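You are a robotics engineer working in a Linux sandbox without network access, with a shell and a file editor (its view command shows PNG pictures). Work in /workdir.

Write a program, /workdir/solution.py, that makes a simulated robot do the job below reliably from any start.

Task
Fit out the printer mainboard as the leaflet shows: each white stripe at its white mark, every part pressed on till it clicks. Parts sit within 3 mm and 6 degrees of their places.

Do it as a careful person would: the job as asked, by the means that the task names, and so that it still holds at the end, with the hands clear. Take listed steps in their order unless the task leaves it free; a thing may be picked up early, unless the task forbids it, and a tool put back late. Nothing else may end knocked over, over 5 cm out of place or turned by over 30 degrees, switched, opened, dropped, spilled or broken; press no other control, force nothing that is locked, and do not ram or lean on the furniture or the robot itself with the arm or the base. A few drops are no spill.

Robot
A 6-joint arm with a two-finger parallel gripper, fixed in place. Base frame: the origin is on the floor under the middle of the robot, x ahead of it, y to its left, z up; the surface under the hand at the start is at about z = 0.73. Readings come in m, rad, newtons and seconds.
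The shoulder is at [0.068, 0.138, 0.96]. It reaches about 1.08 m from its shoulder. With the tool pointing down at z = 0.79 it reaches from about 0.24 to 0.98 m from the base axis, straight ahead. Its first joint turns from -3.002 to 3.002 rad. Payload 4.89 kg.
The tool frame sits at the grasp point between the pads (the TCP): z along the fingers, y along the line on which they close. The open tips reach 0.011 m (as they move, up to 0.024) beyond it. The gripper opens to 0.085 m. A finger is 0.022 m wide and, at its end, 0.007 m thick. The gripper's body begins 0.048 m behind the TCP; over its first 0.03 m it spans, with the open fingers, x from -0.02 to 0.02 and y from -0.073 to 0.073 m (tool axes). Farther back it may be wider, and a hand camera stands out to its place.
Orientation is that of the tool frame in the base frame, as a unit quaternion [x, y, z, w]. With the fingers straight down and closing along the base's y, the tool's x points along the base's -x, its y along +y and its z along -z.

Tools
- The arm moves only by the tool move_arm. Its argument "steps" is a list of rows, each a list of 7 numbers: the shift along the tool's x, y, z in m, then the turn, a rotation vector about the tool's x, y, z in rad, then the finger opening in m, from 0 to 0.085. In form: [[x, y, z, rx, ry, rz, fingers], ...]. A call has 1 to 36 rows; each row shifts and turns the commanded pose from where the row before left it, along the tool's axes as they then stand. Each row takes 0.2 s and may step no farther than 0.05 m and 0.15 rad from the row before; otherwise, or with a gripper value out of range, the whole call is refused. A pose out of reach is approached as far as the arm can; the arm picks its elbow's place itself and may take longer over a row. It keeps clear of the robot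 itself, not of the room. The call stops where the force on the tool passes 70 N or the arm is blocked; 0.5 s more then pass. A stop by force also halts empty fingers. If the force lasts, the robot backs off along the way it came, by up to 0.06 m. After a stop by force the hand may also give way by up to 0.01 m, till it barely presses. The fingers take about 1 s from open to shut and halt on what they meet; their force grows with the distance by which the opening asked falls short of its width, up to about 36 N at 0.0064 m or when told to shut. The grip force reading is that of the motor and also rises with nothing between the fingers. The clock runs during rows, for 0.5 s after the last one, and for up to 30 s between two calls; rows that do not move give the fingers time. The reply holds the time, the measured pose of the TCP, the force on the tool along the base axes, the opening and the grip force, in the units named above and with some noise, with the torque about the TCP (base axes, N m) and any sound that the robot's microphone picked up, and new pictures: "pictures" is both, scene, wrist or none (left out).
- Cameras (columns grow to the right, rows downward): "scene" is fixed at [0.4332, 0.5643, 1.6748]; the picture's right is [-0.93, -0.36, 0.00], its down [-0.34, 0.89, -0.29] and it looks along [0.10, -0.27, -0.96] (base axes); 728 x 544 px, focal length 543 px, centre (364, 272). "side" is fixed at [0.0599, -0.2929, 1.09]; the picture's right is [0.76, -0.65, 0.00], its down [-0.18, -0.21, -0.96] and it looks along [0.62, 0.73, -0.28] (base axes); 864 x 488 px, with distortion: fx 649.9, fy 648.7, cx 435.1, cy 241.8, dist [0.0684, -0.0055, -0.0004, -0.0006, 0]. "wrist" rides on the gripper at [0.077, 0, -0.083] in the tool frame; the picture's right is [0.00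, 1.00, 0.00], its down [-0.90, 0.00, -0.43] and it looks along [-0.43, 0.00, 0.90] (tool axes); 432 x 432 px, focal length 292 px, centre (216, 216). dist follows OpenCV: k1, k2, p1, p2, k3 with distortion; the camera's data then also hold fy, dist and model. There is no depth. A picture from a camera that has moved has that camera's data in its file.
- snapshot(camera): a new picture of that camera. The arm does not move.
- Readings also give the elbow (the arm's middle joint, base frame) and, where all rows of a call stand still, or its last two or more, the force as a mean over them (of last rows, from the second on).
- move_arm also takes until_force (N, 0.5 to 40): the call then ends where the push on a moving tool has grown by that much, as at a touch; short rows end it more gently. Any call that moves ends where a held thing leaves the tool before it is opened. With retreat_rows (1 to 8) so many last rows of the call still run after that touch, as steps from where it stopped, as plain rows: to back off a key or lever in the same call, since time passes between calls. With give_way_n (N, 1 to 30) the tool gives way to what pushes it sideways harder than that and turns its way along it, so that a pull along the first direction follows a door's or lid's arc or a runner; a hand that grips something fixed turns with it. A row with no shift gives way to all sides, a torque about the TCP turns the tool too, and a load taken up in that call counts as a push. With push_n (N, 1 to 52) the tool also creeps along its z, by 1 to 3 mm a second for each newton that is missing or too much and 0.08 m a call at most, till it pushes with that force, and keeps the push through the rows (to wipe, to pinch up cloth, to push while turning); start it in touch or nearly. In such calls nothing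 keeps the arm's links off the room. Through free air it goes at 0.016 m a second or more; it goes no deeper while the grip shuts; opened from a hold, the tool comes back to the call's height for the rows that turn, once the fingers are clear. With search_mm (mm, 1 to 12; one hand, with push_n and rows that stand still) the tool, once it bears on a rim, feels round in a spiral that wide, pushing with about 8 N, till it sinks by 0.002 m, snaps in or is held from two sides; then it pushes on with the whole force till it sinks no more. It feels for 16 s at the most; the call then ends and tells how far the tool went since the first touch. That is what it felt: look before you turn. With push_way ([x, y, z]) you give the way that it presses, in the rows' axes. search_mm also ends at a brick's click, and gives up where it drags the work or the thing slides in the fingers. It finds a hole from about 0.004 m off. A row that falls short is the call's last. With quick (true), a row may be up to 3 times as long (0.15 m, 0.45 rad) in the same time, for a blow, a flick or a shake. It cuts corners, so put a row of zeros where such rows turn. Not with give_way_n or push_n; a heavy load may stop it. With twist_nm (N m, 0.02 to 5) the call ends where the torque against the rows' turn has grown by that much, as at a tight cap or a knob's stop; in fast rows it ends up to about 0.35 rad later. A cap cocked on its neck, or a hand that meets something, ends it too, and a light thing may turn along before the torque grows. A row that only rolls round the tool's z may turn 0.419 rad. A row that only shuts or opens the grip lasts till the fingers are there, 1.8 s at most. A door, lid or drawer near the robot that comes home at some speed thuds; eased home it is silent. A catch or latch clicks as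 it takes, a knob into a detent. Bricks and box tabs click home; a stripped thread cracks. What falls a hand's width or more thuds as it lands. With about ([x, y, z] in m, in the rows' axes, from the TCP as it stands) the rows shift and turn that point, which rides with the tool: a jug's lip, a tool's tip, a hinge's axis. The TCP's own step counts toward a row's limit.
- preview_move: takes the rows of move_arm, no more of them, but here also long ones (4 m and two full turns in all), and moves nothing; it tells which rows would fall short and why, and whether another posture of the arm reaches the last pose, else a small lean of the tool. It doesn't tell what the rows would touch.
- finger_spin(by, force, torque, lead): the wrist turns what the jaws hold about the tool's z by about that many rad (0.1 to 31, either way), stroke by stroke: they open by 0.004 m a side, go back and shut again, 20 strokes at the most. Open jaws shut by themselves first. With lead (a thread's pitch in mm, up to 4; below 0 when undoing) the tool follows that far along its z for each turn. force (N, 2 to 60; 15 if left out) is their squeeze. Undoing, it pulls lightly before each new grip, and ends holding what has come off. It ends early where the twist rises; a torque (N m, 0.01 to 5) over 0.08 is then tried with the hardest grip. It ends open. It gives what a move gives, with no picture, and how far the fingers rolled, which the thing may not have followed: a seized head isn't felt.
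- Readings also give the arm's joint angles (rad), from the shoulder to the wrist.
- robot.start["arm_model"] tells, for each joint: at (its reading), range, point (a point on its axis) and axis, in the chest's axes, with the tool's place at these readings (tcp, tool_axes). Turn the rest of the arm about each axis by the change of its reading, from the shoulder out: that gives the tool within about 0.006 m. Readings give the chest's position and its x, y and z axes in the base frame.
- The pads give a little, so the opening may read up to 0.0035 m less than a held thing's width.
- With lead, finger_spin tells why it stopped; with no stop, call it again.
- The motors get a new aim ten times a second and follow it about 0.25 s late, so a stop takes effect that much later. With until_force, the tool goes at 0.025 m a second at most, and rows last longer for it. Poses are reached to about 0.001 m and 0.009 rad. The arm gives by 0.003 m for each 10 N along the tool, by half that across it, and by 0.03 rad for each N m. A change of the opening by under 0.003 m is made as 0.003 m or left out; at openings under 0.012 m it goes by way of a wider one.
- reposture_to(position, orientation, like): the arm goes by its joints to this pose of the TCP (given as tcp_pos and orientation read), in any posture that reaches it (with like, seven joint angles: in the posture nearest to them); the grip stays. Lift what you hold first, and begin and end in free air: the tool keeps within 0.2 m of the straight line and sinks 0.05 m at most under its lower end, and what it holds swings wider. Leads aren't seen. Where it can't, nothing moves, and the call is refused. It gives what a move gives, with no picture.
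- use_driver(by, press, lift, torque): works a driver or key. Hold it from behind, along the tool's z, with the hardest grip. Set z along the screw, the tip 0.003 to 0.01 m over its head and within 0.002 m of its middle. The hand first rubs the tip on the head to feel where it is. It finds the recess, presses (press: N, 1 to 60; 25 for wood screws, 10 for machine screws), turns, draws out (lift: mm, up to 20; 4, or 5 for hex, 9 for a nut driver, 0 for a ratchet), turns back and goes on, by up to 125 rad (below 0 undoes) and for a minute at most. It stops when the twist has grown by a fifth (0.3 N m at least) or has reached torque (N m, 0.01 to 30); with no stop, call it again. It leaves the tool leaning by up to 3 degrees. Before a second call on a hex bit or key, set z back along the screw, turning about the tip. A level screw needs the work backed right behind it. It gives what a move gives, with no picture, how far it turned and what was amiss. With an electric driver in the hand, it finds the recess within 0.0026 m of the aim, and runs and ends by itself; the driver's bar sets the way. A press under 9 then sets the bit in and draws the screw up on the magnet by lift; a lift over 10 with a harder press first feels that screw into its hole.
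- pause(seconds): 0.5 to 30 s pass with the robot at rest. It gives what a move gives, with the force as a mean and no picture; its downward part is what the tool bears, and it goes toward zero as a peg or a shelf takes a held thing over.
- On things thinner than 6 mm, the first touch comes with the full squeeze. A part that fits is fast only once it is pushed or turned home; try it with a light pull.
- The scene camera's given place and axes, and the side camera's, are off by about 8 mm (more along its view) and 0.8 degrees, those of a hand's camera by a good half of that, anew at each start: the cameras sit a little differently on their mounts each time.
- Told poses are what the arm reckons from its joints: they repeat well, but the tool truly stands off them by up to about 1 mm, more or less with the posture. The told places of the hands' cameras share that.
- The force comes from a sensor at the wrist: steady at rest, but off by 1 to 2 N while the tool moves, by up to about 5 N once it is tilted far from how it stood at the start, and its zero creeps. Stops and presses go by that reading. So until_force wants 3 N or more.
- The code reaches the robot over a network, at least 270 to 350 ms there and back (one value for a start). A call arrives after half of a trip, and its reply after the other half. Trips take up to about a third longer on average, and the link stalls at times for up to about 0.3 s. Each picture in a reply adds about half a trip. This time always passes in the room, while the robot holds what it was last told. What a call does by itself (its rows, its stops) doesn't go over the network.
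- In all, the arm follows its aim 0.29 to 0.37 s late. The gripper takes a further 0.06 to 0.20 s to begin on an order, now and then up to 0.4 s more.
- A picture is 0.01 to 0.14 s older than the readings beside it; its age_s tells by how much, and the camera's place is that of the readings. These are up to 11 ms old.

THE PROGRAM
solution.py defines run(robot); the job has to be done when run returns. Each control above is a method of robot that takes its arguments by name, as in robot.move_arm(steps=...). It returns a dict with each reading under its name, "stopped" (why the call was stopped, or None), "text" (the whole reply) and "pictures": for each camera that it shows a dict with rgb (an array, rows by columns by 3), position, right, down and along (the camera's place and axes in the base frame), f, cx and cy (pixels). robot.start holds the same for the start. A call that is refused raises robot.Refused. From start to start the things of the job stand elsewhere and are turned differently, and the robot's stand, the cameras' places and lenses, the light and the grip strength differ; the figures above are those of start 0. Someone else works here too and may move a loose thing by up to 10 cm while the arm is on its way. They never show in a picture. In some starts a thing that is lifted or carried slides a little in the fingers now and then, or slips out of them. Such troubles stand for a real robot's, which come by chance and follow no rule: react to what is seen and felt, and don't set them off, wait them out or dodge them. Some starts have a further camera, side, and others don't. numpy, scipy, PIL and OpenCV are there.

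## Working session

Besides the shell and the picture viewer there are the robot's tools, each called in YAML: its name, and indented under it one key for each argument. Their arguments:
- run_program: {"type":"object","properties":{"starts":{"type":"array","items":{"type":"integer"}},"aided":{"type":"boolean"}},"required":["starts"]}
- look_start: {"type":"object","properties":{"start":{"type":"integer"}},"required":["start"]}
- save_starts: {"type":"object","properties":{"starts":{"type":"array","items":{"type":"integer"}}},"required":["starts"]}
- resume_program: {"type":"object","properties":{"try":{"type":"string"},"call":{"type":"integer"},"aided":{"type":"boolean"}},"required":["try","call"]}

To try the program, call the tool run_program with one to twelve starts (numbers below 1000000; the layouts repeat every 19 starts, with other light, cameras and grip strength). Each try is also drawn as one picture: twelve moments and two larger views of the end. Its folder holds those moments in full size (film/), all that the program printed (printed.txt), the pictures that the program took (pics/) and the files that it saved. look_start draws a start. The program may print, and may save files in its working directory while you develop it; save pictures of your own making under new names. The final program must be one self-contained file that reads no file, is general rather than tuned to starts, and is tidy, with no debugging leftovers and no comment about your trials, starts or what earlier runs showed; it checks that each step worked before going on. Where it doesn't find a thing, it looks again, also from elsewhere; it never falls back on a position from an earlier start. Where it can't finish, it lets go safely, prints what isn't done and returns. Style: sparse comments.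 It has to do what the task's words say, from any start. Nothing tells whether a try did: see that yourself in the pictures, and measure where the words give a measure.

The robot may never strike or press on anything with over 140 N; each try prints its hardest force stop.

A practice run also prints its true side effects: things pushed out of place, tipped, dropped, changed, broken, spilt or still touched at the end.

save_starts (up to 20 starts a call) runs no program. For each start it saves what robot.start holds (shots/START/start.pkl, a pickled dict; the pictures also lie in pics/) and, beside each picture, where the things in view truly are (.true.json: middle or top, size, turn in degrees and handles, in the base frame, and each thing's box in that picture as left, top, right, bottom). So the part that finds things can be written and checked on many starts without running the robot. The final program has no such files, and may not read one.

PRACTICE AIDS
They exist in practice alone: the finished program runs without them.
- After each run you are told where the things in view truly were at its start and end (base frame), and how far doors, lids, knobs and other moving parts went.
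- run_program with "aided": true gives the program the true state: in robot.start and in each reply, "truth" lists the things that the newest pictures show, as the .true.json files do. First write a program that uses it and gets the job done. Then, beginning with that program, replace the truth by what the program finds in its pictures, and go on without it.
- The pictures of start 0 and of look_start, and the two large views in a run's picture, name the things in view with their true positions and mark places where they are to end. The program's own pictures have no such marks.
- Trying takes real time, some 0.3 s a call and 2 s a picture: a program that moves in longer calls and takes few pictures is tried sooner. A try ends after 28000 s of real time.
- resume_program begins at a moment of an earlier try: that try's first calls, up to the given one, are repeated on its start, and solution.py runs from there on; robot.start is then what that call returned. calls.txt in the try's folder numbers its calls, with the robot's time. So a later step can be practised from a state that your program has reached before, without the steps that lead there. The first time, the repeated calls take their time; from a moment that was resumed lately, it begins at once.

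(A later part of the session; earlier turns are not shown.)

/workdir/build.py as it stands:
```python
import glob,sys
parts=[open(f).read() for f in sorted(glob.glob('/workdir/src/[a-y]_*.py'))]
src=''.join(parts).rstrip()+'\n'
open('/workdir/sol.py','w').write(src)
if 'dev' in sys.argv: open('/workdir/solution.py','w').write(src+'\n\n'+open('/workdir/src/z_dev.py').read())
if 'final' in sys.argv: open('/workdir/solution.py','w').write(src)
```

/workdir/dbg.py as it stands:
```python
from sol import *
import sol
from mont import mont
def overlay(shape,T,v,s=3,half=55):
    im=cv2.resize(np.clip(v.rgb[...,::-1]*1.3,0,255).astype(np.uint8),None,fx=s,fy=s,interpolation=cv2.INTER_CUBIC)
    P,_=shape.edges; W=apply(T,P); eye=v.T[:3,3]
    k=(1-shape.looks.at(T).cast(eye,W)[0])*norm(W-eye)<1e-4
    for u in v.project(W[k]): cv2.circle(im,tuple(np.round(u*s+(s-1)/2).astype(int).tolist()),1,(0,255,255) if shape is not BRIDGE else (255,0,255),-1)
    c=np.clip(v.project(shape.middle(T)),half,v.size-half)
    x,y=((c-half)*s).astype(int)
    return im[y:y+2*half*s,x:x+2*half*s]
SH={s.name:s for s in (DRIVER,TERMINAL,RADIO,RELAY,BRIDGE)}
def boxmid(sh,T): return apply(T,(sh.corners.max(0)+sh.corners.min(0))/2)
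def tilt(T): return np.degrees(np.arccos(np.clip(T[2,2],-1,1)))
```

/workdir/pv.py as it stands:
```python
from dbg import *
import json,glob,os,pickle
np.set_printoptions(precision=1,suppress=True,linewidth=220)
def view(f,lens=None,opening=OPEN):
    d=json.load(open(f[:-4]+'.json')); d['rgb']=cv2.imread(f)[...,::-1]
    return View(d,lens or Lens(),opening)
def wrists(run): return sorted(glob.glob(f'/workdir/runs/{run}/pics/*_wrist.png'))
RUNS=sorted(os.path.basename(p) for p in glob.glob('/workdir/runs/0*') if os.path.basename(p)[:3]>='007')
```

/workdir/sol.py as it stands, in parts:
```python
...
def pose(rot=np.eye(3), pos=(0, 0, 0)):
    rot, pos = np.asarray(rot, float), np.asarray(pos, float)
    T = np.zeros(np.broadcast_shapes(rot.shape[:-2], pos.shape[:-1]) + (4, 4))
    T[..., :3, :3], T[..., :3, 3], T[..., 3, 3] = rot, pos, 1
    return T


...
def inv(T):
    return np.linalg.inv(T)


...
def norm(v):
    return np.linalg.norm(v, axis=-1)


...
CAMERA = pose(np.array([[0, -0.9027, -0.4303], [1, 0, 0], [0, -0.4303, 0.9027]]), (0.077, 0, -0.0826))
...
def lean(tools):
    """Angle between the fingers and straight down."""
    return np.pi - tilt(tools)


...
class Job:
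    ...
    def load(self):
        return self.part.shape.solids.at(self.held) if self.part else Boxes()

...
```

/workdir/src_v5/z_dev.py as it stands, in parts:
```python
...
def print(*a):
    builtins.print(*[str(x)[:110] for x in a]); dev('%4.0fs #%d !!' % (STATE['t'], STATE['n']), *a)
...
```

resume_program:
  try: "021_start950641"
  call: 186

```text
start 950641: the program ran to its end; ended at 1020 s after 102 calls; force stops 0; side effects: none; picture: runs/029_start950641/film.png
truly, at the start (base frame, m): stepper driver middle [0.677, 0.568, 0.747], turned -76.0 degrees; stepper driver middle [0.789, 0.525, 0.747], turned 116.0 degrees; stepper driver middle [0.673, 0.47, 0.747], turned -8.0 degrees; stepper driver middle [0.839, 0.595, 0.747], turned -36.0 degrees; terminal block middle [0.596, 0.542, 0.738], turned -108.0 degrees; bed relay middle [0.838, 0.131, 0.75], turned 16.0 degrees; radio module middle [0.689, 0.146, 0.746], turned 149.0 degrees; fan bridge middle [0.853, 0.366, 0.759], turned 95.0 degrees
truly, at the end (base frame, m): stepper driver middle [0.74, 0.347, 0.757], turned -90.0 degrees; stepper driver middle [0.74, 0.279, 0.757], turned -90.0 degrees; stepper driver middle [0.74, 0.381, 0.757], turned -90.0 degrees; stepper driver middle [0.74, 0.313, 0.757], turned -90.0 degrees; terminal block middle [0.595, 0.542, 0.738], turned -104.0 degrees; bed relay middle [0.838, 0.131, 0.75], turned 16.0 degrees; radio module middle [0.689, 0.146, 0.746], turned 149.0 degrees; fan bridge middle [0.853, 0.366, 0.759], turned 95.0 degrees; printer mainboard middle [0.713, 0.33, 0.747], turned -90.0 degrees; printer spares board middle [0.735, 0.33, 0.737], turned -90.0 degrees; mainboard leaflet middle [1.024, 0.342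, 0.863], turned -91.0 degrees
[('fan bridge', [857.0, 367.0, 757.0]), ('bed relay', [838.0, 131.0, 750.0]), ('terminal block', [598.0, 542.0, 738.0]), ('radio module', [689.0, 148.0, 745.0]), ('stepper driver', [910.0, 571.0, 741.0])]
drag [907. 570. 741.] tilt 127 lean 40 [-24.  -6.   0.]
      [902.4 568.5 787.6] [-0.6, -0.1, 0.6] None
      [902.8 568.6 780.8] [-0.3, 0.2, 2.2] stopped in row 10: the force on the tool
      [903.  568.8 780.4] [-0.9, -0.4, 5.7] None
      [878.8 562.4 776.8] [-0.1, -0.6, 1.0] None
      [878.5 561.9 791. ] [-0.2, -0.1, 0.7] None
take stepper driver [892. 569. 739.] tilt 101 lean 41
      [895.7 570.8 764.4] [0.5, 1.4, 1.0] None
      [898.5 569.5 779.5] [1.0, 0.9, 0.5] None
   width 0.0096
      [661.1 504.5 780.4] [0.5, 0.7, 0.7] None
      [661.3 504.8 773. ] [0.0, 1.5, 1.4] stopped in row 11: the force on the tool
take stepper driver [662. 499. 747.] tilt 90 lean 45
Looking again: the stepper driver may have been moved
take stepper driver [662. 499. 747.] tilt 90 lean 45
   width 0.0129
Looking again: stopped in row 19: the held thing left the tool; the commanded pose is now the measured one
take stepper driver [613. 557. 752.] tilt 87 lean 46
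   width 0.0129
take stepper driver [719. 500. 747.] tilt 0 lean 0
   width 0.0129
fitted stepper driver
```

```bash
cd /workdir && python3 build.py final && python3 t_unused.py | head -3; cp solution.py final_v6.py
```

```text
unused def run
undefined set()
lines 1578 longest [120, 121, 121, 121, 122, 122, 122, 122, 122, 123, 123, 123]
```

run_program:
  starts: [518630,26103,854198,492961,166026,164399,602664,801215,705560,500572,126724,29285]

```text
start 518630: the program ran to its end; ended at 999 s after 324 calls; force stops 0; side effects: none; picture: runs/030_start518630/film.png
truly, at the start (base frame, m): stepper driver middle [0.661, 0.395, 0.747], turned 177.0 degrees; stepper driver middle [0.842, 0.439, 0.747], turned -25.0 degrees; stepper driver middle [0.602, 0.458, 0.742], turned -158.0 degrees; stepper driver middle [0.8, 0.495, 0.747], turned -179.0 degrees; terminal block middle [0.681, 0.466, 0.748], turned 103.0 degrees; bed relay middle [0.747, 0.095, 0.75], turned -28.0 degrees; radio module middle [0.621, 0.049, 0.746], turned -177.0 degrees; fan bridge middle [0.746, 0.022, 0.759], turned 165.0 degrees; printer mainboard middle [0.713, 0.23, 0.747], turned -90.0 degrees; printer spares board middle [0.735, 0.23, 0.737], turned -90.0 degrees
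truly, at the end (base frame, m): stepper driver middle [0.741, 0.213, 0.757], turned -90.0 degrees; stepper driver middle [0.741, 0.281, 0.757], turned -90.0 degrees; stepper driver middle [0.741, 0.179, 0.757], turned -90.0 degrees; stepper driver middle [0.741, 0.247, 0.757], turned -90.0 degrees; terminal block middle [0.682, 0.285, 0.757], turned -90.0 degrees; bed relay middle [0.686, 0.23, 0.758], turned -90.0 degrees; radio module middle [0.688, 0.175, 0.754], turned -90.0 degrees; fan bridge middle [0.741, 0.23, 0.768], turned 90.0 degrees; printer mainboard middle [0.714, 0.23, 0.747], turned -90.0 degrees; printer spares board middle [0.735, 0.23, 0.737], turned -90.0 degrees; mainboard leaflet middle [1.008, 0.307, 0.863], turned -99.0 degrees
Looking again: stopped in row 2: the held thing left the tool; the commanded pose is now the measured one
Looking again: the stepper driver is not where it was seen
Looking again: stopped in row 7: the held thing left the tool; the commanded pose is now the measured one
Looking again: stopped in row 6: the held thing left the tool; the commanded pose is now the measured one
Looking again: stopped in row 6: the held thing left the tool; the commanded pose is now the measured one
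All parts are pressed on.

start 26103: the program ran to its end; ended at 1023 s after 334 calls; force stops 0; side effects: none; picture: runs/030_start26103/film.png
truly, at the start (base frame, m): stepper driver middle [0.535, 0.41, 0.747], turned -20.0 degrees; stepper driver middle [0.765, 0.145, 0.742], turned 0.0 degrees; stepper driver middle [0.524, 0.579, 0.74], turned 101.0 degrees; stepper driver middle [0.543, 0.119, 0.747], turned -4.0 degrees; terminal block middle [0.569, 0.583, 0.738], turned -156.0 degrees; bed relay middle [0.646, 0.141, 0.75], turned -168.0 degrees; radio module middle [0.55, 0.006, 0.746], turned -117.0 degrees; fan bridge middle [0.774, 0.296, 0.747], turned -90.0 degrees; yellow bench cloth middle [0.706, -0.183, 0.749], its own corners [[0.642, -0.116, 0.739], [0.691, -0.187, 0.73], [0.679, -0.229, 0.742], [0.76, -0.112, 0.731]], 25% lying open
truly, at the end (base frame, m): stepper driver middle [0.641, 0.297, 0.757], turned -90.0 degrees; stepper driver middle [0.641, 0.229, 0.757], turned -90.0 degrees; stepper driver middle [0.641, 0.263, 0.757], turned -90.0 degrees; stepper driver middle [0.641, 0.331, 0.757], turned -90.0 degrees; terminal block middle [0.582, 0.335, 0.757], turned -90.0 degrees; bed relay middle [0.586, 0.28, 0.758], turned -90.0 degrees; radio module middle [0.588, 0.225, 0.754], turned -90.0 degrees; fan bridge middle [0.641, 0.28, 0.768], turned -90.0 degrees; printer mainboard middle [0.614, 0.28, 0.747], turned -90.0 degrees; printer spares board middle [0.636, 0.28, 0.737], turned -90.0 degrees; mainboard leaflet middle [0.903, 0.311, 0.863], turned -92.0 degrees
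All parts are pressed on.

start 854198: the program ran to its end; ended at 829 s after 275 calls; force stops 0; side effects: none; picture: runs/030_start854198/film.png
truly, at the start (base frame, m): stepper driver middle [0.563, 0.509, 0.747], turned -14.0 degrees; stepper driver middle [0.643, 0.401, 0.747], turned 92.0 degrees; stepper driver middle [0.707, 0.521, 0.742], turned 90.0 degrees; stepper driver middle [0.589, 0.418, 0.747], turned -142.0 degrees; terminal block middle [0.594, 0.458, 0.748], turned -178.0 degrees; bed relay middle [0.66, 0.077, 0.75], turned -86.0 degrees; radio module middle [0.547, -0.033, 0.746], turned -32.0 degrees; fan bridge middle [0.729, 0.23, 0.759], turned -90.0 degrees
truly, at the end (base frame, m): stepper driver middle [0.64, 0.213, 0.757], turned -90.0 degrees; stepper driver middle [0.641, 0.281, 0.757], turned -90.0 degrees; stepper driver middle [0.64, 0.179, 0.757], turned -91.0 degrees; stepper driver middle [0.641, 0.247, 0.757], turned -90.0 degrees; terminal block middle [0.582, 0.285, 0.757], turned -90.0 degrees; bed relay middle [0.586, 0.23, 0.759], turned -91.0 degrees; radio module middle [0.587, 0.175, 0.754], turned -90.0 degrees; fan bridge middle [0.641, 0.23, 0.768], turned -90.0 degrees; printer mainboard middle [0.614, 0.23, 0.747], turned -90.0 degrees; printer spares board middle [0.635, 0.23, 0.737], turned -90.0 degrees; mainboard leaflet middle [0.912, 0.289, 0.863], turned -94.0 degrees
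Looking again: the stepper driver may have been moved
Looking again: stopped in row 4: the held thing left the tool; the commanded pose is now the measured one
All parts are pressed on.

start 492961: the program ran to its end; ended at 986 s after 317 calls; force stops 0; side effects: none; picture: runs/030_start492961/film.png
truly, at the start (base frame, m): stepper driver middle [0.661, 0.395, 0.747], turned 177.0 degrees; stepper driver middle [0.842, 0.439, 0.747], turned -25.0 degrees; stepper driver middle [0.602, 0.458, 0.742], turned -158.0 degrees; stepper driver middle [0.8, 0.495, 0.747], turned -179.0 degrees; terminal block middle [0.681, 0.466, 0.748], turned 103.0 degrees; bed relay middle [0.747, 0.095, 0.75], turned -28.0 degrees; radio module middle [0.621, 0.049, 0.746], turned -177.0 degrees; fan bridge middle [0.746, 0.022, 0.759], turned 165.0 degrees; printer mainboard middle [0.713, 0.23, 0.747], turned -90.0 degrees; printer spares board middle [0.735, 0.23, 0.737], turned -90.0 degrees
truly, at the end (base frame, m): stepper driver middle [0.741, 0.213, 0.757], turned -90.0 degrees; stepper driver middle [0.741, 0.247, 0.757], turned -91.0 degrees; stepper driver middle [0.741, 0.281, 0.757], turned -90.0 degrees; stepper driver middle [0.741, 0.179, 0.757], turned -90.0 degrees; terminal block middle [0.682, 0.285, 0.757], turned -90.0 degrees; bed relay middle [0.686, 0.23, 0.759], turned -90.0 degrees; radio module middle [0.688, 0.175, 0.754], turned -90.0 degrees; fan bridge middle [0.741, 0.23, 0.768], turned 90.0 degrees; printer mainboard middle [0.714, 0.23, 0.747], turned -90.0 degrees; printer spares board middle [0.735, 0.23, 0.737], turned -90.0 degrees; mainboard leaflet middle [1.008, 0.307, 0.863], turned -99.0 degrees
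Looking again: the stepper driver may have been moved
Looking again: stopped in row 2: the held thing left the tool; the commanded pose is now the measured one
Looking again: stopped in row 2: the held thing left the tool; the commanded pose is now the measured one
All parts are pressed on.

start 166026: the program ran to its end; ended at 787 s after 262 calls; force stops 0; side effects: none; picture: runs/030_start166026/film.png
truly, at the start (base frame, m): stepper driver middle [0.509, 0.526, 0.741], turned 114.0 degrees; stepper driver middle [0.606, 0.358, 0.747], turned 76.0 degrees; stepper driver middle [0.561, 0.492, 0.747], turned 87.0 degrees; stepper driver middle [0.441, 0.48, 0.741], turned 141.0 degrees; terminal block middle [0.576, 0.084, 0.748], turned 115.0 degrees; bed relay middle [0.607, 0.014, 0.75], turned 78.0 degrees; radio module middle [0.515, 0.054, 0.746], turned -158.0 degrees; fan bridge middle [0.679, 0.23, 0.759], turned -90.0 degrees; printer mainboard middle [0.563, 0.23, 0.747], turned -90.0 degrees; printer spares board middle [0.585, 0.23, 0.737], turned -90.0 degrees; mainboard leaflet middle [0.869, 0.172, 0.863], turned -96.0 degrees
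truly, at the end (base frame, m): stepper driver middle [0.59, 0.214, 0.757], turned -90.0 degrees; stepper driver middle [0.59, 0.282, 0.757], turned -90.0 degrees; stepper driver middle [0.59, 0.248, 0.757], turned -90.0 degrees; stepper driver middle [0.59, 0.18, 0.757], turned -90.0 degrees; terminal block middle [0.531, 0.286, 0.757], turned -90.0 degrees; bed relay middle [0.535, 0.231, 0.758], turned 90.0 degrees; radio module middle [0.537, 0.176, 0.754], turned -90.0 degrees; fan bridge middle [0.59, 0.231, 0.768], turned -90.0 degrees; printer mainboard middle [0.563, 0.231, 0.747], turned -90.0 degrees; printer spares board middle [0.585, 0.23, 0.737], turned -90.0 degrees; mainboard leaflet middle [0.869, 0.172, 0.863], turned -96.0 degrees
Looking again: the radio module may have been moved
All parts are pressed on.

start 164399: the program ran to its end; ended at 764 s after 252 calls; force stops 0; side effects: none; picture: runs/030_start164399/film.png
truly, at the start (base frame, m): stepper driver middle [0.483, 0.607, 0.747], turned 150.0 degrees; stepper driver middle [0.682, 0.502, 0.747], turned -25.0 degrees; stepper driver middle [0.527, 0.454, 0.747], turned -58.0 degrees; stepper driver middle [0.561, 0.189, 0.747], turned 135.0 degrees; terminal block middle [0.492, 0.496, 0.748], turned 149.0 degrees; bed relay middle [0.651, 0.133, 0.75], turned 164.0 degrees; radio module middle [0.46, 0.371, 0.744], turned 177.0 degrees; fan bridge middle [0.679, 0.33, 0.759], turned -90.0 degrees; yellow bench cloth middle [0.656, -0.133, 0.749], its own corners [[0.592, -0.066, 0.739], [0.641, -0.137, 0.73], [0.629, -0.179, 0.742], [0.71, -0.062, 0.731]], 25% lying open; printer mainboard middle [0.563, 0.33, 0.747], turned -90.0 degrees
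truly, at the end (base frame, m): stepper driver middle [0.59, 0.347, 0.757], turned -90.0 degrees; stepper driver middle [0.59, 0.381, 0.757], turned -90.0 degrees; stepper driver middle [0.59, 0.313, 0.757], turned -90.0 degrees; stepper driver middle [0.59, 0.279, 0.757], turned -90.0 degrees; terminal block middle [0.531, 0.385, 0.757], turned -90.0 degrees; bed relay middle [0.535, 0.33, 0.758], turned 90.0 degrees; radio module middle [0.537, 0.275, 0.754], turned -90.0 degrees; fan bridge middle [0.59, 0.33, 0.768], turned -90.0 degrees; printer mainboard middle [0.563, 0.33, 0.747], turned -90.0 degrees; printer spares board middle [0.585, 0.33, 0.737], turned -90.0 degrees; mainboard leaflet middle [0.874, 0.376, 0.863], turned -91.0 degrees
Looking again: stopped in row 22: the held thing left the tool; the commanded pose is now the measured one
All parts are pressed on.

start 602664: the program ran to its end; ended at 924 s after 282 calls; force stops 0; side effects: none; picture: runs/030_start602664/film.png
truly, at the start (base frame, m): stepper driver middle [0.564, 0.478, 0.74], turned 105.0 degrees; stepper driver middle [0.66, 0.343, 0.747], turned -170.0 degrees; stepper driver middle [0.471, 0.256, 0.747], turned -4.0 degrees; stepper driver middle [0.699, 0.406, 0.747], turned 39.0 degrees; terminal block middle [0.506, 0.34, 0.748], turned -105.0 degrees; bed relay middle [0.669, 0.029, 0.75], turned 128.0 degrees; radio module middle [0.488, 0.031, 0.746], turned 40.0 degrees; fan bridge middle [0.679, 0.18, 0.759], turned -90.0 degrees; printer mainboard middle [0.563, 0.18, 0.747], turned -90.0 degrees; printer spares board middle [0.585, 0.18, 0.737], turned -90.0 degrees; mainboard leaflet middle [0.882, 0.135, 0.863], turned -89.0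 degrees
truly, at the end (base frame, m): stepper driver middle [0.591, 0.13, 0.757], turned -90.0 degrees; stepper driver middle [0.591, 0.198, 0.757], turned -89.0 degrees; stepper driver middle [0.591, 0.232, 0.757], turned -89.0 degrees; stepper driver middle [0.591, 0.164, 0.757], turned -90.0 degrees; terminal block middle [0.532, 0.235, 0.757], turned -90.0 degrees; bed relay middle [0.536, 0.18, 0.758], turned 90.0 degrees; radio module middle [0.538, 0.125, 0.754], turned -90.0 degrees; fan bridge middle [0.591, 0.181, 0.768], turned -90.0 degrees; printer mainboard middle [0.564, 0.18, 0.747], turned -90.0 degrees; printer spares board middle [0.585, 0.18, 0.737], turned -90.0 degrees; mainboard leaflet middle [0.882, 0.135, 0.863], turned -89.0 degrees
Looking again: the stepper driver may have been moved
Looking again: the stepper driver may have been moved
Looking again: the terminal block is not where it was seen
All parts are pressed on.

start 801215: the program ran to its end; ended at 812 s after 262 calls; force stops 0; side effects: none; picture: runs/030_start801215/film.png
truly, at the start (base frame, m): stepper driver middle [0.509, 0.526, 0.741], turned 114.0 degrees; stepper driver middle [0.606, 0.358, 0.747], turned 76.0 degrees; stepper driver middle [0.561, 0.492, 0.747], turned 87.0 degrees; stepper driver middle [0.441, 0.48, 0.741], turned 141.0 degrees; terminal block middle [0.576, 0.084, 0.748], turned 115.0 degrees; bed relay middle [0.607, 0.014, 0.75], turned 78.0 degrees; radio module middle [0.515, 0.054, 0.746], turned -158.0 degrees; fan bridge middle [0.679, 0.23, 0.759], turned -90.0 degrees
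truly, at the end (base frame, m): stepper driver middle [0.591, 0.214, 0.757], turned -90.0 degrees; stepper driver middle [0.591, 0.282, 0.757], turned -90.0 degrees; stepper driver middle [0.591, 0.248, 0.757], turned -89.0 degrees; stepper driver middle [0.591, 0.18, 0.757], turned -90.0 degrees; terminal block middle [0.532, 0.286, 0.757], turned -89.0 degrees; bed relay middle [0.536, 0.231, 0.758], turned 90.0 degrees; radio module middle [0.538, 0.176, 0.754], turned -90.0 degrees; fan bridge middle [0.591, 0.231, 0.768], turned -90.0 degrees; printer mainboard middle [0.564, 0.231, 0.747], turned -90.0 degrees; printer spares board middle [0.585, 0.23, 0.737], turned -90.0 degrees; mainboard leaflet middle [0.869, 0.172, 0.863], turned -96.0 degrees
Looking again: the stepper driver may have been moved
All parts are pressed on.

start 705560: the program ran to its end; ended at 918 s after 288 calls; force stops 0; side effects: none; picture: runs/030_start705560/film.png
truly, at the start (base frame, m): stepper driver middle [0.677, 0.568, 0.747], turned -76.0 degrees; stepper driver middle [0.789, 0.525, 0.747], turned 116.0 degrees; stepper driver middle [0.673, 0.47, 0.747], turned -8.0 degrees; stepper driver middle [0.839, 0.595, 0.747], turned -36.0 degrees; terminal block middle [0.596, 0.542, 0.738], turned -108.0 degrees; bed relay middle [0.838, 0.131, 0.75], turned 16.0 degrees; radio module middle [0.689, 0.146, 0.746], turned 149.0 degrees; fan bridge middle [0.853, 0.366, 0.759], turned 95.0 degrees; printer mainboard middle [0.713, 0.33, 0.747], turned -90.0 degrees
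truly, at the end (base frame, m): stepper driver middle [0.741, 0.348, 0.757], turned -90.0 degrees; stepper driver middle [0.741, 0.314, 0.757], turned -90.0 degrees; stepper driver middle [0.741, 0.382, 0.757], turned -90.0 degrees; stepper driver middle [0.741, 0.28, 0.757], turned -90.0 degrees; terminal block middle [0.682, 0.386, 0.757], turned -90.0 degrees; bed relay middle [0.686, 0.331, 0.758], turned 90.0 degrees; radio module middle [0.688, 0.276, 0.754], turned -90.0 degrees; fan bridge middle [0.741, 0.331, 0.768], turned 90.0 degrees; printer mainboard middle [0.714, 0.331, 0.747], turned -90.0 degrees; printer spares board middle [0.736, 0.33, 0.737], turned -90.0 degrees; mainboard leaflet middle [1.024, 0.342, 0.863], turned -91.0 degrees
Looking again: stopped in row 6: the held thing left the tool; the commanded pose is now the measured one
Looking again: the stepper driver may have been moved
Looking again: stopped in row 18: the held thing left the tool; the commanded pose is now the measured one
All parts are pressed on.

start 500572: the program ran to its end; ended at 983 s after 312 calls; force stops 0; side effects: none; picture: runs/030_start500572/film.png
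truly, at the start (base frame, m): stepper driver middle [0.518, 0.437, 0.747], turned -28.0 degrees; stepper driver middle [0.663, 0.489, 0.747], turned 135.0 degrees; stepper driver middle [0.598, 0.619, 0.743], turned 103.0 degrees; stepper driver middle [0.624, 0.155, 0.747], turned 138.0 degrees; terminal block middle [0.537, 0.5, 0.748], turned 96.0 degrees; bed relay middle [0.722, 0.165, 0.75], turned 16.0 degrees; radio module middle [0.557, 0.108, 0.746], turned 2.0 degrees; fan bridge middle [0.736, 0.428, 0.759], turned -93.0 degrees; printer mainboard middle [0.613, 0.33, 0.747], turned -90.0 degrees; printer spares board middle [0.635, 0.33, 0.737], turned -90.0 degrees; mainboard leaflet middle [0.91, 0.351, 0.863], turned -90.0 degrees
truly, at the end (base frame, m): stepper driver middle [0.64, 0.348, 0.757], turned -90.0 degrees; stepper driver middle [0.64, 0.314, 0.757], turned -90.0 degrees; stepper driver middle [0.64, 0.382, 0.757], turned -90.0 degrees; stepper driver middle [0.64, 0.28, 0.757], turned -90.0 degrees; terminal block middle [0.581, 0.386, 0.757], turned -90.0 degrees; bed relay middle [0.585, 0.331, 0.758], turned -91.0 degrees; radio module middle [0.587, 0.276, 0.754], turned -90.0 degrees; fan bridge middle [0.64, 0.331, 0.768], turned -90.0 degrees; printer mainboard middle [0.613, 0.331, 0.747], turned -90.0 degrees; printer spares board middle [0.635, 0.33, 0.737], turned -90.0 degrees; mainboard leaflet middle [0.91, 0.351, 0.863], turned -90.0 degrees
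Looking again: stopped in row 4: the held thing left the tool; the commanded pose is now the measured one
Looking again: stopped in row 2: the held thing left the tool; the commanded pose is now the measured one
Looking again: stopped in row 10: the held thing left the tool; the commanded pose is now the measured one
All parts are pressed on.

start 126724: the program ran to its end; ended at 963 s after 306 calls; force stops 0; side effects: none; picture: runs/030_start126724/film.png
truly, at the start (base frame, m): stepper driver middle [0.595, 0.392, 0.74], turned 123.0 degrees; stepper driver middle [0.819, 0.518, 0.747], turned -125.0 degrees; stepper driver middle [0.66, 0.459, 0.747], turned 21.0 degrees; stepper driver middle [0.629, 0.537, 0.747], turned 12.0 degrees; terminal block middle [0.733, 0.452, 0.748], turned 9.0 degrees; bed relay middle [0.848, 0.16, 0.75], turned 116.0 degrees; radio module middle [0.616, 0.147, 0.746], turned 150.0 degrees; fan bridge middle [0.829, 0.33, 0.759], turned -90.0 degrees
truly, at the end (base frame, m): stepper driver middle [0.741, 0.279, 0.757], turned -90.0 degrees; stepper driver middle [0.741, 0.313, 0.757], turned -90.0 degrees; stepper driver middle [0.741, 0.381, 0.757], turned -90.0 degrees; stepper driver middle [0.741, 0.347, 0.757], turned -90.0 degrees; terminal block middle [0.682, 0.386, 0.757], turned -90.0 degrees; bed relay middle [0.686, 0.331, 0.758], turned 90.0 degrees; radio module middle [0.688, 0.276, 0.754], turned -90.0 degrees; fan bridge middle [0.741, 0.33, 0.768], turned -90.0 degrees; printer mainboard middle [0.714, 0.331, 0.747], turned -90.0 degrees; printer spares board middle [0.735, 0.33, 0.737], turned -90.0 degrees; mainboard leaflet middle [1.036, 0.293, 0.863], turned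 -87.0 degrees
Looking again: stopped in row 6: the held thing left the tool; the commanded pose is now the measured one
Looking again: stopped in row 11: the held thing left the tool; the commanded pose is now the measured one
Looking again: stopped in row 8: the held thing left the tool; the commanded pose is now the measured one
Looking again: the radio module is not where it was seen
All parts are pressed on.

start 29285: the program ran to its end; ended at 907 s after 285 calls; force stops 0; side effects: none; picture: runs/030_start29285/film.png
truly, at the start (base frame, m): stepper driver middle [0.661, 0.395, 0.747], turned 177.0 degrees; stepper driver middle [0.842, 0.439, 0.747], turned -25.0 degrees; stepper driver middle [0.602, 0.458, 0.742], turned -158.0 degrees; stepper driver middle [0.8, 0.495, 0.747], turned -179.0 degrees; terminal block middle [0.681, 0.466, 0.748], turned 103.0 degrees; bed relay middle [0.747, 0.095, 0.75], turned -28.0 degrees; radio module middle [0.621, 0.049, 0.746], turned -177.0 degrees; fan bridge middle [0.746, 0.022, 0.759], turned 165.0 degrees; printer mainboard middle [0.713, 0.23, 0.747], turned -90.0 degrees; printer spares board middle [0.735, 0.23, 0.737], turned -90.0 degrees
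truly, at the end (base frame, m): stepper driver middle [0.74, 0.179, 0.757], turned -90.0 degrees; stepper driver middle [0.74, 0.281, 0.757], turned -90.0 degrees; stepper driver middle [0.74, 0.213, 0.757], turned -90.0 degrees; stepper driver middle [0.74, 0.247, 0.757], turned -90.0 degrees; terminal block middle [0.681, 0.285, 0.757], turned -90.0 degrees; bed relay middle [0.685, 0.23, 0.758], turned -90.0 degrees; radio module middle [0.687, 0.175, 0.754], turned -90.0 degrees; fan bridge middle [0.74, 0.23, 0.768], turned 90.0 degrees; printer mainboard middle [0.713, 0.23, 0.747], turned -90.0 degrees; printer spares board middle [0.735, 0.23, 0.737], turned -90.0 degrees; mainboard leaflet middle [1.008, 0.307, 0.863], turned -99.0 degrees
Looking again: the stepper driver may have been moved
All parts are pressed on.
```

```bash
cd /workdir && cat > t_slips.py <<'E'
from pv import *
import collections
rows=[];per=[]
for run in sorted(glob.glob('runs/0*')):
    n=os.path.basename(run)[:3]
    if n not in ('012','013','014','021','025','030'): continue
    printed=open(run+'/printed.txt').read(); ns=printed.count('left the tool')+printed.count('slipped out'); per.append(ns)
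    P=[]
    for f in sorted(glob.glob(run+'/pics/*_wrist.json')):
        d=json.load(open(f)); C=pose(np.c_[d['right'],d['down'],d['along']],d['position']); T=C@inv(CAMERA)
        P.append((int(os.path.basename(f)[:3]),T,f))
    k=9; found=0
    while k<len(P)-1:
        i,T,f=P[k]
        if T[2,3]<0.803+0.012*(lean(T)<0.02) and P[k-1][1][2,3]>T[2,3]-0.005 and i-P[k-1][0]>=2:
            j,U,_=P[k+1]
            fit=lean(T)<0.02 and norm(U[:2,3]-T[:2,3])<0.006 and U[2,3]<T[2,3]-0.015
            if fit: k+=1; j,U,_=P[k+1]
            gap=j-P[k][0]
            if fit or gap>4:
                slip=U[2,3]>0.96
                rows.append((run[5:],i,'fit' if fit else 'turn',round(float(np.degrees(lean(T)))),slip,f)); found+=slip
                if fit and not slip: k+=1
        k+=1
    if found!=ns: print(run,found,ns)
print(collections.Counter(per))
for kind in ('fit','turn'):
    a=[r for r in rows if r[2]==kind]; print(kind,len(a),sum(r[4] for r in a))
for lo,hi in ((0,10),(10,25),(25,38),(38,47),(47,60)):
    a=[r for r in rows if r[2]=='turn' and lo<=r[3]<hi]; print(lo,hi,len(a),sum(r[4] for r in a))
pickle.dump(rows,open('slips.pkl','wb'))
E
python3 t_slips.py
```

```text
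runs/014_start271760 1 2
runs/014_start312011 1 2
runs/014_start771340 1 2
runs/021_start129975 0 1
runs/021_start228613 1 2
runs/021_start55031 2 3
runs/025_start30833 1 2
runs/025_start337580 0 1
runs/025_start647537 0 1
runs/030_start126724 2 3
runs/030_start518630 2 4
Counter({0: 43, 2: 13, 1: 9, 3: 4, 4: 2, 6: 1})
fit 510 25
turn 446 24
0 10 57 5
10 25 36 2
25 38 124 4
38 47 229 13
47 60 0 0
```

run_program:
  starts: [133935,531351,149973,189574,354259,128098,180768,753643,250274,906591,722997,598341]

```text
start 133935: the program ran to its end; ended at 1216 s after 404 calls; force stops 0; side effects: none; picture: runs/031_start133935/film.png
truly, at the start (base frame, m): stepper driver middle [0.509, 0.526, 0.741], turned 114.0 degrees; stepper driver middle [0.606, 0.358, 0.747], turned 76.0 degrees; stepper driver middle [0.561, 0.492, 0.747], turned 87.0 degrees; stepper driver middle [0.441, 0.48, 0.741], turned 141.0 degrees; terminal block middle [0.576, 0.084, 0.748], turned 115.0 degrees; bed relay middle [0.607, 0.014, 0.75], turned 78.0 degrees; radio module middle [0.515, 0.054, 0.746], turned -158.0 degrees; fan bridge middle [0.679, 0.23, 0.759], turned -90.0 degrees; printer mainboard middle [0.563, 0.23, 0.747], turned -90.0 degrees; printer spares board middle [0.585, 0.23, 0.737], turned -90.0 degrees; mainboard leaflet middle [0.869, 0.172, 0.863], turned -96.0 degrees
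truly, at the end (base frame, m): stepper driver middle [0.591, 0.18, 0.757], turned -90.0 degrees; stepper driver middle [0.591, 0.282, 0.757], turned -90.0 degrees; stepper driver middle [0.591, 0.248, 0.757], turned -90.0 degrees; stepper driver middle [0.591, 0.214, 0.757], turned -90.0 degrees; terminal block middle [0.532, 0.286, 0.757], turned -90.0 degrees; bed relay middle [0.536, 0.231, 0.758], turned 90.0 degrees; radio module middle [0.538, 0.176, 0.754], turned -90.0 degrees; fan bridge middle [0.591, 0.231, 0.768], turned -90.0 degrees; printer mainboard middle [0.564, 0.231, 0.747], turned -90.0 degrees; printer spares board middle [0.585, 0.23, 0.737], turned -90.0 degrees; mainboard leaflet middle [0.869, 0.172, 0.863], turned -96.0 degrees
Looking again: the stepper driver may have been moved
Looking again: the stepper driver may have been moved
Looking again: stopped in row 6: the held thing left the tool; the commanded pose is now the measured one
Looking again: stopped in row 9: the held thing left the tool; the commanded pose is now the measured one
Looking again: the stepper driver may have been moved
Looking again: stopped in row 5: the held thing left the tool; the commanded pose is now the measured one
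All parts are pressed on.

start 531351: the program ran to its end; ended at 1266 s after 403 calls; force stops 0; side effects: none; picture: runs/031_start531351/film.png
truly, at the start (base frame, m): stepper driver middle [0.535, 0.41, 0.747], turned -20.0 degrees; stepper driver middle [0.765, 0.145, 0.742], turned 0.0 degrees; stepper driver middle [0.524, 0.579, 0.74], turned 101.0 degrees; stepper driver middle [0.543, 0.119, 0.747], turned -4.0 degrees; terminal block middle [0.569, 0.583, 0.738], turned -156.0 degrees; bed relay middle [0.646, 0.141, 0.75], turned -168.0 degrees; radio module middle [0.55, 0.006, 0.746], turned -117.0 degrees; fan bridge middle [0.774, 0.296, 0.747], turned -90.0 degrees
truly, at the end (base frame, m): stepper driver middle [0.641, 0.297, 0.757], turned -89.0 degrees; stepper driver middle [0.641, 0.331, 0.757], turned -90.0 degrees; stepper driver middle [0.641, 0.229, 0.757], turned -90.0 degrees; stepper driver middle [0.641, 0.263, 0.757], turned -90.0 degrees; terminal block middle [0.582, 0.336, 0.757], turned -89.0 degrees; bed relay middle [0.586, 0.281, 0.758], turned -90.0 degrees; radio module middle [0.588, 0.225, 0.754], turned -90.0 degrees; fan bridge middle [0.641, 0.28, 0.768], turned 90.0 degrees; printer mainboard middle [0.614, 0.28, 0.747], turned -90.0 degrees; printer spares board middle [0.635, 0.28, 0.737], turned -90.0 degrees; mainboard leaflet middle [0.903, 0.311, 0.863], turned -92.0 degrees
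Looking again: stopped in row 4: the held thing left the tool; the commanded pose is now the measured one
Looking again: stopped in row 6: the held thing left the tool; the commanded pose is now the measured one
All parts are pressed on.

start 149973: the program ran to its end; ended at 820 s after 278 calls; force stops 0; side effects: none; picture: runs/031_start149973/film.png
truly, at the start (base frame, m): stepper driver middle [0.661, 0.395, 0.747], turned 177.0 degrees; stepper driver middle [0.842, 0.439, 0.747], turned -25.0 degrees; stepper driver middle [0.602, 0.458, 0.742], turned -158.0 degrees; stepper driver middle [0.8, 0.495, 0.747], turned -179.0 degrees; terminal block middle [0.681, 0.466, 0.748], turned 103.0 degrees; bed relay middle [0.747, 0.095, 0.75], turned -28.0 degrees; radio module middle [0.621, 0.049, 0.746], turned -177.0 degrees; fan bridge middle [0.746, 0.022, 0.759], turned 165.0 degrees; printer mainboard middle [0.713, 0.23, 0.747], turned -90.0 degrees
truly, at the end (base frame, m): stepper driver middle [0.741, 0.179, 0.757], turned -90.0 degrees; stepper driver middle [0.741, 0.281, 0.757], turned -90.0 degrees; stepper driver middle [0.74, 0.213, 0.757], turned -91.0 degrees; stepper driver middle [0.741, 0.247, 0.757], turned -90.0 degrees; terminal block middle [0.682, 0.285, 0.757], turned -90.0 degrees; bed relay middle [0.686, 0.23, 0.758], turned -90.0 degrees; radio module middle [0.688, 0.175, 0.754], turned -90.0 degrees; fan bridge middle [0.741, 0.23, 0.768], turned 90.0 degrees; printer mainboard middle [0.714, 0.23, 0.747], turned -90.0 degrees; printer spares board middle [0.735, 0.23, 0.737], turned -90.0 degrees; mainboard leaflet middle [1.008, 0.307, 0.863], turned -99.0 degrees
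Looking again: the stepper driver may have been moved
All parts are pressed on.

start 189574: the program ran to its end; ended at 822 s after 267 calls; force stops 0; side effects: none; picture: runs/031_start189574/film.png
truly, at the start (base frame, m): stepper driver middle [0.483, 0.607, 0.747], turned 150.0 degrees; stepper driver middle [0.682, 0.502, 0.747], turned -25.0 degrees; stepper driver middle [0.527, 0.454, 0.747], turned -58.0 degrees; stepper driver middle [0.561, 0.189, 0.747], turned 135.0 degrees; terminal block middle [0.492, 0.496, 0.748], turned 149.0 degrees; bed relay middle [0.651, 0.133, 0.75], turned 164.0 degrees; radio module middle [0.46, 0.371, 0.744], turned 177.0 degrees; fan bridge middle [0.679, 0.33, 0.759], turned -90.0 degrees; printer mainboard middle [0.563, 0.33, 0.747], turned -90.0 degrees; printer spares board middle [0.585, 0.33, 0.737], turned -90.0 degrees
truly, at the end (base frame, m): stepper driver middle [0.591, 0.348, 0.757], turned -90.0 degrees; stepper driver middle [0.591, 0.382, 0.757], turned -90.0 degrees; stepper driver middle [0.591, 0.314, 0.757], turned -90.0 degrees; stepper driver middle [0.591, 0.28, 0.757], turned -90.0 degrees; terminal block middle [0.532, 0.386, 0.757], turned -90.0 degrees; bed relay middle [0.536, 0.331, 0.759], turned 90.0 degrees; radio module middle [0.538, 0.276, 0.754], turned -90.0 degrees; fan bridge middle [0.591, 0.331, 0.768], turned -90.0 degrees; printer mainboard middle [0.564, 0.331, 0.747], turned -90.0 degrees; printer spares board middle [0.585, 0.33, 0.737], turned -90.0 degrees; mainboard leaflet middle [0.874, 0.376, 0.863], turned -91.0 degrees
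Looking again: stopped in row 17: the held thing left the tool; the commanded pose is now the measured one
All parts are pressed on.

start 354259: the program ran to its end; ended at 921 s after 288 calls; force stops 0; side effects: none; picture: runs/031_start354259/film.png
truly, at the start (base frame, m): stepper driver middle [0.509, 0.526, 0.741], turned 114.0 degrees; stepper driver middle [0.606, 0.358, 0.747], turned 76.0 degrees; stepper driver middle [0.561, 0.492, 0.747], turned 87.0 degrees; stepper driver middle [0.441, 0.48, 0.741], turned 141.0 degrees; terminal block middle [0.576, 0.084, 0.748], turned 115.0 degrees; bed relay middle [0.607, 0.014, 0.75], turned 78.0 degrees; radio module middle [0.515, 0.054, 0.746], turned -158.0 degrees; fan bridge middle [0.679, 0.23, 0.759], turned -90.0 degrees; printer mainboard middle [0.563, 0.23, 0.747], turned -90.0 degrees; printer spares board middle [0.585, 0.23, 0.737], turned -90.0 degrees; pink screen cloth middle [0.655, 0.663, 0.751], its own corners [[0.616, 0.751, 0.732], [0.639, 0.66, 0.731], [0.691, 0.597, 0.731], [0.672, 0.695, 0.78]], 20% lying open
truly, at the end (base frame, m): stepper driver middle [0.59, 0.213, 0.757], turned -90.0 degrees; stepper driver middle [0.59, 0.281, 0.757], turned -90.0 degrees; stepper driver middle [0.59, 0.247, 0.757], turned -90.0 degrees; stepper driver middle [0.59, 0.179, 0.757], turned -91.0 degrees; terminal block middle [0.531, 0.285, 0.757], turned -90.0 degrees; bed relay middle [0.535, 0.23, 0.758], turned 90.0 degrees; radio module middle [0.537, 0.175, 0.754], turned -91.0 degrees; fan bridge middle [0.59, 0.23, 0.768], turned -90.0 degrees; printer mainboard middle [0.563, 0.23, 0.747], turned -90.0 degrees; printer spares board middle [0.585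, 0.23, 0.737], turned -90.0 degrees; mainboard leaflet middle [0.869, 0.172, 0.863], turned -96.0 degrees
Looking again: the stepper driver may have been moved
Looking again: stopped in row 7: the held thing left the tool; the commanded pose is now the measured one
Looking again: stopped in row 5: the held thing left the tool; the commanded pose is now the measured one
Looking again: the terminal block may have been moved
All parts are pressed on.

start 128098: the program ran to its end; ended at 842 s after 261 calls; force stops 0; side effects: none; picture: runs/031_start128098/film.png
truly, at the start (base frame, m): stepper driver middle [0.708, 0.534, 0.747], turned -78.0 degrees; stepper driver middle [0.711, 0.47, 0.747], turned 38.0 degrees; stepper driver middle [0.614, 0.552, 0.747], turned 96.0 degrees; stepper driver middle [0.54, 0.583, 0.741], turned 100.0 degrees; terminal block middle [0.586, 0.495, 0.748], turned 71.0 degrees; bed relay middle [0.728, 0.42, 0.75], turned -76.0 degrees; radio module middle [0.552, 0.018, 0.746], turned -94.0 degrees; fan bridge middle [0.729, 0.28, 0.759], turned -90.0 degrees; printer mainboard middle [0.613, 0.28, 0.747], turned -90.0 degrees; printer spares board middle [0.635, 0.28, 0.737], turned -90.0 degrees
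truly, at the end (base frame, m): stepper driver middle [0.641, 0.298, 0.757], turned -90.0 degrees; stepper driver middle [0.641, 0.332, 0.757], turned -90.0 degrees; stepper driver middle [0.641, 0.264, 0.757], turned -90.0 degrees; stepper driver middle [0.641, 0.23, 0.757], turned -90.0 degrees; terminal block middle [0.582, 0.336, 0.757], turned -91.0 degrees; bed relay middle [0.586, 0.281, 0.759], turned -90.0 degrees; radio module middle [0.588, 0.226, 0.754], turned -90.0 degrees; fan bridge middle [0.641, 0.281, 0.768], turned -90.0 degrees; printer mainboard middle [0.614, 0.281, 0.747], turned -90.0 degrees; printer spares board middle [0.635, 0.28, 0.737], turned -90.0 degrees; mainboard leaflet middle [0.927, 0.212, 0.863], turned -103.0 degrees
Looking again: the stepper driver may have been moved
All parts are pressed on.

start 180768: the program ran to its end; ended at 907 s after 292 calls; force stops 0; side effects: none; picture: runs/031_start180768/film.png
truly, at the start (base frame, m): stepper driver middle [0.451, 0.523, 0.738], turned -22.0 degrees; stepper driver middle [0.701, 0.51, 0.747], turned -43.0 degrees; stepper driver middle [0.567, 0.642, 0.747], turned -3.0 degrees; stepper driver middle [0.471, 0.573, 0.747], turned 133.0 degrees; terminal block middle [0.681, 0.681, 0.738], turned 31.0 degrees; bed relay middle [0.624, 0.16, 0.75], turned 131.0 degrees; radio module middle [0.529, 0.23, 0.746], turned -73.0 degrees; fan bridge middle [0.679, 0.38, 0.759], turned -90.0 degrees; printer mainboard middle [0.563, 0.38, 0.747], turned -90.0 degrees; printer spares board middle [0.585, 0.38, 0.737], turned -90.0 degrees; mainboard leaflet middle [0.884, 0.345, 0.863], turned -89.0 degrees
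truly, at the end (base frame, m): stepper driver middle [0.59, 0.431, 0.757], turned -90.0 degrees; stepper driver middle [0.591, 0.329, 0.757], turned -89.0 degrees; stepper driver middle [0.591, 0.363, 0.757], turned -90.0 degrees; stepper driver middle [0.591, 0.397, 0.757], turned -90.0 degrees; terminal block middle [0.531, 0.435, 0.757], turned -90.0 degrees; bed relay middle [0.536, 0.38, 0.759], turned 90.0 degrees; radio module middle [0.538, 0.325, 0.754], turned -90.0 degrees; fan bridge middle [0.591, 0.38, 0.768], turned -90.0 degrees; printer mainboard middle [0.564, 0.38, 0.747], turned -90.0 degrees; printer spares board middle [0.585, 0.38, 0.737], turned -90.0 degrees; mainboard leaflet middle [0.884, 0.345, 0.863], turned -89.0 degrees
Looking again: the stepper driver may have been moved
Looking again: stopped in row 8: the held thing left the tool; the commanded pose is now the measured one
All parts are pressed on.

start 753643: the program ran to its end; ended at 716 s after 239 calls; force stops 0; side effects: none; picture: runs/031_start753643/film.png
truly, at the start (base frame, m): stepper driver middle [0.702, 0.558, 0.747], turned -36.0 degrees; stepper driver middle [0.769, 0.429, 0.747], turned -84.0 degrees; stepper driver middle [0.576, 0.516, 0.747], turned 55.0 degrees; stepper driver middle [0.57, 0.213, 0.747], turned -87.0 degrees; terminal block middle [0.621, 0.542, 0.748], turned 69.0 degrees; bed relay middle [0.765, 0.074, 0.75], turned -124.0 degrees; radio module middle [0.589, 0.008, 0.746], turned 14.0 degrees; fan bridge middle [0.779, 0.28, 0.759], turned -90.0 degrees; printer mainboard middle [0.663, 0.28, 0.747], turned -90.0 degrees; printer spares board middle [0.685, 0.28, 0.737], turned -90.0 degrees
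truly, at the end (base frame, m): stepper driver middle [0.691, 0.264, 0.757], turned -90.0 degrees; stepper driver middle [0.691, 0.298, 0.757], turned -90.0 degrees; stepper driver middle [0.691, 0.332, 0.757], turned -89.0 degrees; stepper driver middle [0.691, 0.23, 0.757], turned -89.0 degrees; terminal block middle [0.632, 0.336, 0.757], turned -90.0 degrees; bed relay middle [0.636, 0.281, 0.759], turned -90.0 degrees; radio module middle [0.638, 0.226, 0.754], turned -90.0 degrees; fan bridge middle [0.691, 0.281, 0.768], turned -90.0 degrees; printer mainboard middle [0.664, 0.281, 0.747], turned -90.0 degrees; printer spares board middle [0.685, 0.28, 0.737], turned -90.0 degrees; mainboard leaflet middle [0.969, 0.229, 0.863], turned -85.0 degrees
All parts are pressed on.

start 250274: the program ran to its end; ended at 804 s after 254 calls; force stops 0; side effects: none; picture: runs/031_start250274/film.png
truly, at the start (base frame, m): stepper driver middle [0.661, 0.395, 0.747], turned 177.0 degrees; stepper driver middle [0.842, 0.439, 0.747], turned -25.0 degrees; stepper driver middle [0.602, 0.458, 0.742], turned -158.0 degrees; stepper driver middle [0.8, 0.495, 0.747], turned -179.0 degrees; terminal block middle [0.681, 0.466, 0.748], turned 103.0 degrees; bed relay middle [0.747, 0.095, 0.75], turned -28.0 degrees; radio module middle [0.621, 0.049, 0.746], turned -177.0 degrees; fan bridge middle [0.746, 0.022, 0.759], turned 165.0 degrees; printer mainboard middle [0.713, 0.23, 0.747], turned -90.0 degrees; printer spares board middle [0.735, 0.23, 0.737], turned -90.0 degrees
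truly, at the end (base frame, m): stepper driver middle [0.741, 0.18, 0.757], turned -90.0 degrees; stepper driver middle [0.741, 0.282, 0.757], turned -90.0 degrees; stepper driver middle [0.741, 0.214, 0.757], turned -90.0 degrees; stepper driver middle [0.741, 0.248, 0.757], turned -89.0 degrees; terminal block middle [0.682, 0.286, 0.757], turned -90.0 degrees; bed relay middle [0.686, 0.231, 0.758], turned -90.0 degrees; radio module middle [0.688, 0.176, 0.754], turned -90.0 degrees; fan bridge middle [0.741, 0.231, 0.768], turned 90.0 degrees; printer mainboard middle [0.714, 0.231, 0.747], turned -90.0 degrees; printer spares board middle [0.735, 0.23, 0.737], turned -90.0 degrees; mainboard leaflet middle [1.008, 0.307, 0.863], turned -99.0 degrees
All parts are pressed on.

start 906591: the program ran to its end; ended at 782 s after 255 calls; force stops 0; side effects: none; picture: runs/031_start906591/film.png
truly, at the start (base frame, m): stepper driver middle [0.661, 0.395, 0.747], turned 177.0 degrees; stepper driver middle [0.842, 0.439, 0.747], turned -25.0 degrees; stepper driver middle [0.602, 0.458, 0.742], turned -158.0 degrees; stepper driver middle [0.8, 0.495, 0.747], turned -179.0 degrees; terminal block middle [0.681, 0.466, 0.748], turned 103.0 degrees; bed relay middle [0.747, 0.095, 0.75], turned -28.0 degrees; radio module middle [0.621, 0.049, 0.746], turned -177.0 degrees; fan bridge middle [0.746, 0.022, 0.759], turned 165.0 degrees
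truly, at the end (base frame, m): stepper driver middle [0.74, 0.179, 0.757], turned -90.0 degrees; stepper driver middle [0.741, 0.281, 0.757], turned -90.0 degrees; stepper driver middle [0.74, 0.213, 0.757], turned -90.0 degrees; stepper driver middle [0.741, 0.247, 0.757], turned -90.0 degrees; terminal block middle [0.682, 0.285, 0.757], turned -90.0 degrees; bed relay middle [0.685, 0.23, 0.758], turned -90.0 degrees; radio module middle [0.687, 0.175, 0.754], turned -90.0 degrees; fan bridge middle [0.74, 0.23, 0.768], turned 90.0 degrees; printer mainboard middle [0.713, 0.23, 0.747], turned -90.0 degrees; printer spares board middle [0.735, 0.23, 0.737], turned -90.0 degrees; mainboard leaflet middle [1.008, 0.307, 0.863], turned -99.0 degrees
All parts are pressed on.

start 722997: the program ran to its end; ended at 1062 s after 320 calls; force stops 0; side effects: none; picture: runs/031_start722997/film.png
truly, at the start (base frame, m): stepper driver middle [0.632, 0.551, 0.747], turned -76.0 degrees; stepper driver middle [0.745, 0.46, 0.747], turned 34.0 degrees; stepper driver middle [0.518, 0.6, 0.747], turned 14.0 degrees; stepper driver middle [0.552, 0.546, 0.747], turned -148.0 degrees; terminal block middle [0.704, 0.601, 0.748], turned 89.0 degrees; bed relay middle [0.766, 0.158, 0.747], turned -118.0 degrees; radio module middle [0.629, 0.128, 0.746], turned 89.0 degrees; fan bridge middle [0.729, 0.33, 0.759], turned -90.0 degrees
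truly, at the end (base frame, m): stepper driver middle [0.641, 0.347, 0.757], turned -90.0 degrees; stepper driver middle [0.641, 0.279, 0.757], turned -90.0 degrees; stepper driver middle [0.641, 0.381, 0.757], turned -90.0 degrees; stepper driver middle [0.641, 0.313, 0.757], turned -90.0 degrees; terminal block middle [0.582, 0.385, 0.757], turned -90.0 degrees; bed relay middle [0.586, 0.33, 0.759], turned -91.0 degrees; radio module middle [0.588, 0.275, 0.754], turned -90.0 degrees; fan bridge middle [0.641, 0.33, 0.768], turned 90.0 degrees; printer mainboard middle [0.614, 0.33, 0.747], turned -90.0 degrees; printer spares board middle [0.635, 0.33, 0.737], turned -90.0 degrees; mainboard leaflet middle [0.925, 0.403, 0.863], turned -91.0 degrees
Looking again: stopped in row 16: the held thing left the tool; the commanded pose is now the measured one
Looking again: stopped in row 8: the held thing left the tool; the commanded pose is now the measured one
Looking again: the radio module is not where it was seen
Looking again: the stepper driver is not where it was seen
All parts are pressed on.

start 598341: the program ran to its end; ended at 978 s after 321 calls; force stops 0; side effects: none; picture: runs/031_start598341/film.png
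truly, at the start (base frame, m): stepper driver middle [0.521, 0.529, 0.747], turned -104.0 degrees; stepper driver middle [0.699, 0.427, 0.747], turned 4.0 degrees; stepper driver middle [0.471, 0.542, 0.747], turned -163.0 degrees; stepper driver middle [0.448, 0.259, 0.74], turned 178.0 degrees; terminal block middle [0.644, 0.555, 0.748], turned 58.0 degrees; bed relay middle [0.648, 0.408, 0.75], turned 44.0 degrees; radio module middle [0.545, 0.086, 0.746], turned -34.0 degrees; fan bridge middle [0.679, 0.28, 0.759], turned -90.0 degrees; printer mainboard middle [0.563, 0.28, 0.747], turned -90.0 degrees; printer spares board middle [0.585, 0.28, 0.737], turned -90.0 degrees
truly, at the end (base frame, m): stepper driver middle [0.591, 0.298, 0.757], turned -90.0 degrees; stepper driver middle [0.591, 0.332, 0.757], turned -90.0 degrees; stepper driver middle [0.591, 0.264, 0.757], turned -90.0 degrees; stepper driver middle [0.591, 0.23, 0.757], turned -90.0 degrees; terminal block middle [0.532, 0.336, 0.757], turned -90.0 degrees; bed relay middle [0.536, 0.281, 0.758], turned 90.0 degrees; radio module middle [0.538, 0.226, 0.754], turned -91.0 degrees; fan bridge middle [0.591, 0.281, 0.768], turned -90.0 degrees; printer mainboard middle [0.564, 0.281, 0.747], turned -90.0 degrees; printer spares board middle [0.585, 0.28, 0.737], turned -90.0 degrees; mainboard leaflet middle [0.828, 0.233, 0.863], turned -88.0 degrees
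Looking again: stopped in row 1: the held thing left the tool; the commanded pose is now the measured one
Looking again: stopped in row 3: the held thing left the tool; the commanded pose is now the measured one
Looking again: the stepper driver may have been moved
Looking again: stopped in row 8: the held thing left the tool; the commanded pose is now the measured one
All parts are pressed on.
```

```bash
cd /workdir && cmp solution.py runs/031_start598341/solution.py && cmp solution.py runs/030_start518630/solution.py && echo same; for f in runs/03[01]*/printed.txt; do grep -c "left the tool\|slipped out" $f; done | sort | uniq -c; cat runs/03[01]*/printed.txt | sed 's/row [0-9]*/row N/' | sort | uniq -c; grep -n "open(\|pickle\|truth\|imwrite\|start [0-9]" solution.py
```

```text
same
     10 0
      4 1
      5 2
      4 3
      1 4
     24 All parts are pressed on.
     30 Looking again: stopped in row N: the held thing left the tool; the commanded pose is now the measured one
      2 Looking again: the radio module is not where it was seen
      1 Looking again: the radio module may have been moved
      2 Looking again: the stepper driver is not where it was seen
     15 Looking again: the stepper driver may have been moved
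      1 Looking again: the terminal block is not where it was seen
      1 Looking again: the terminal block may have been moved
```

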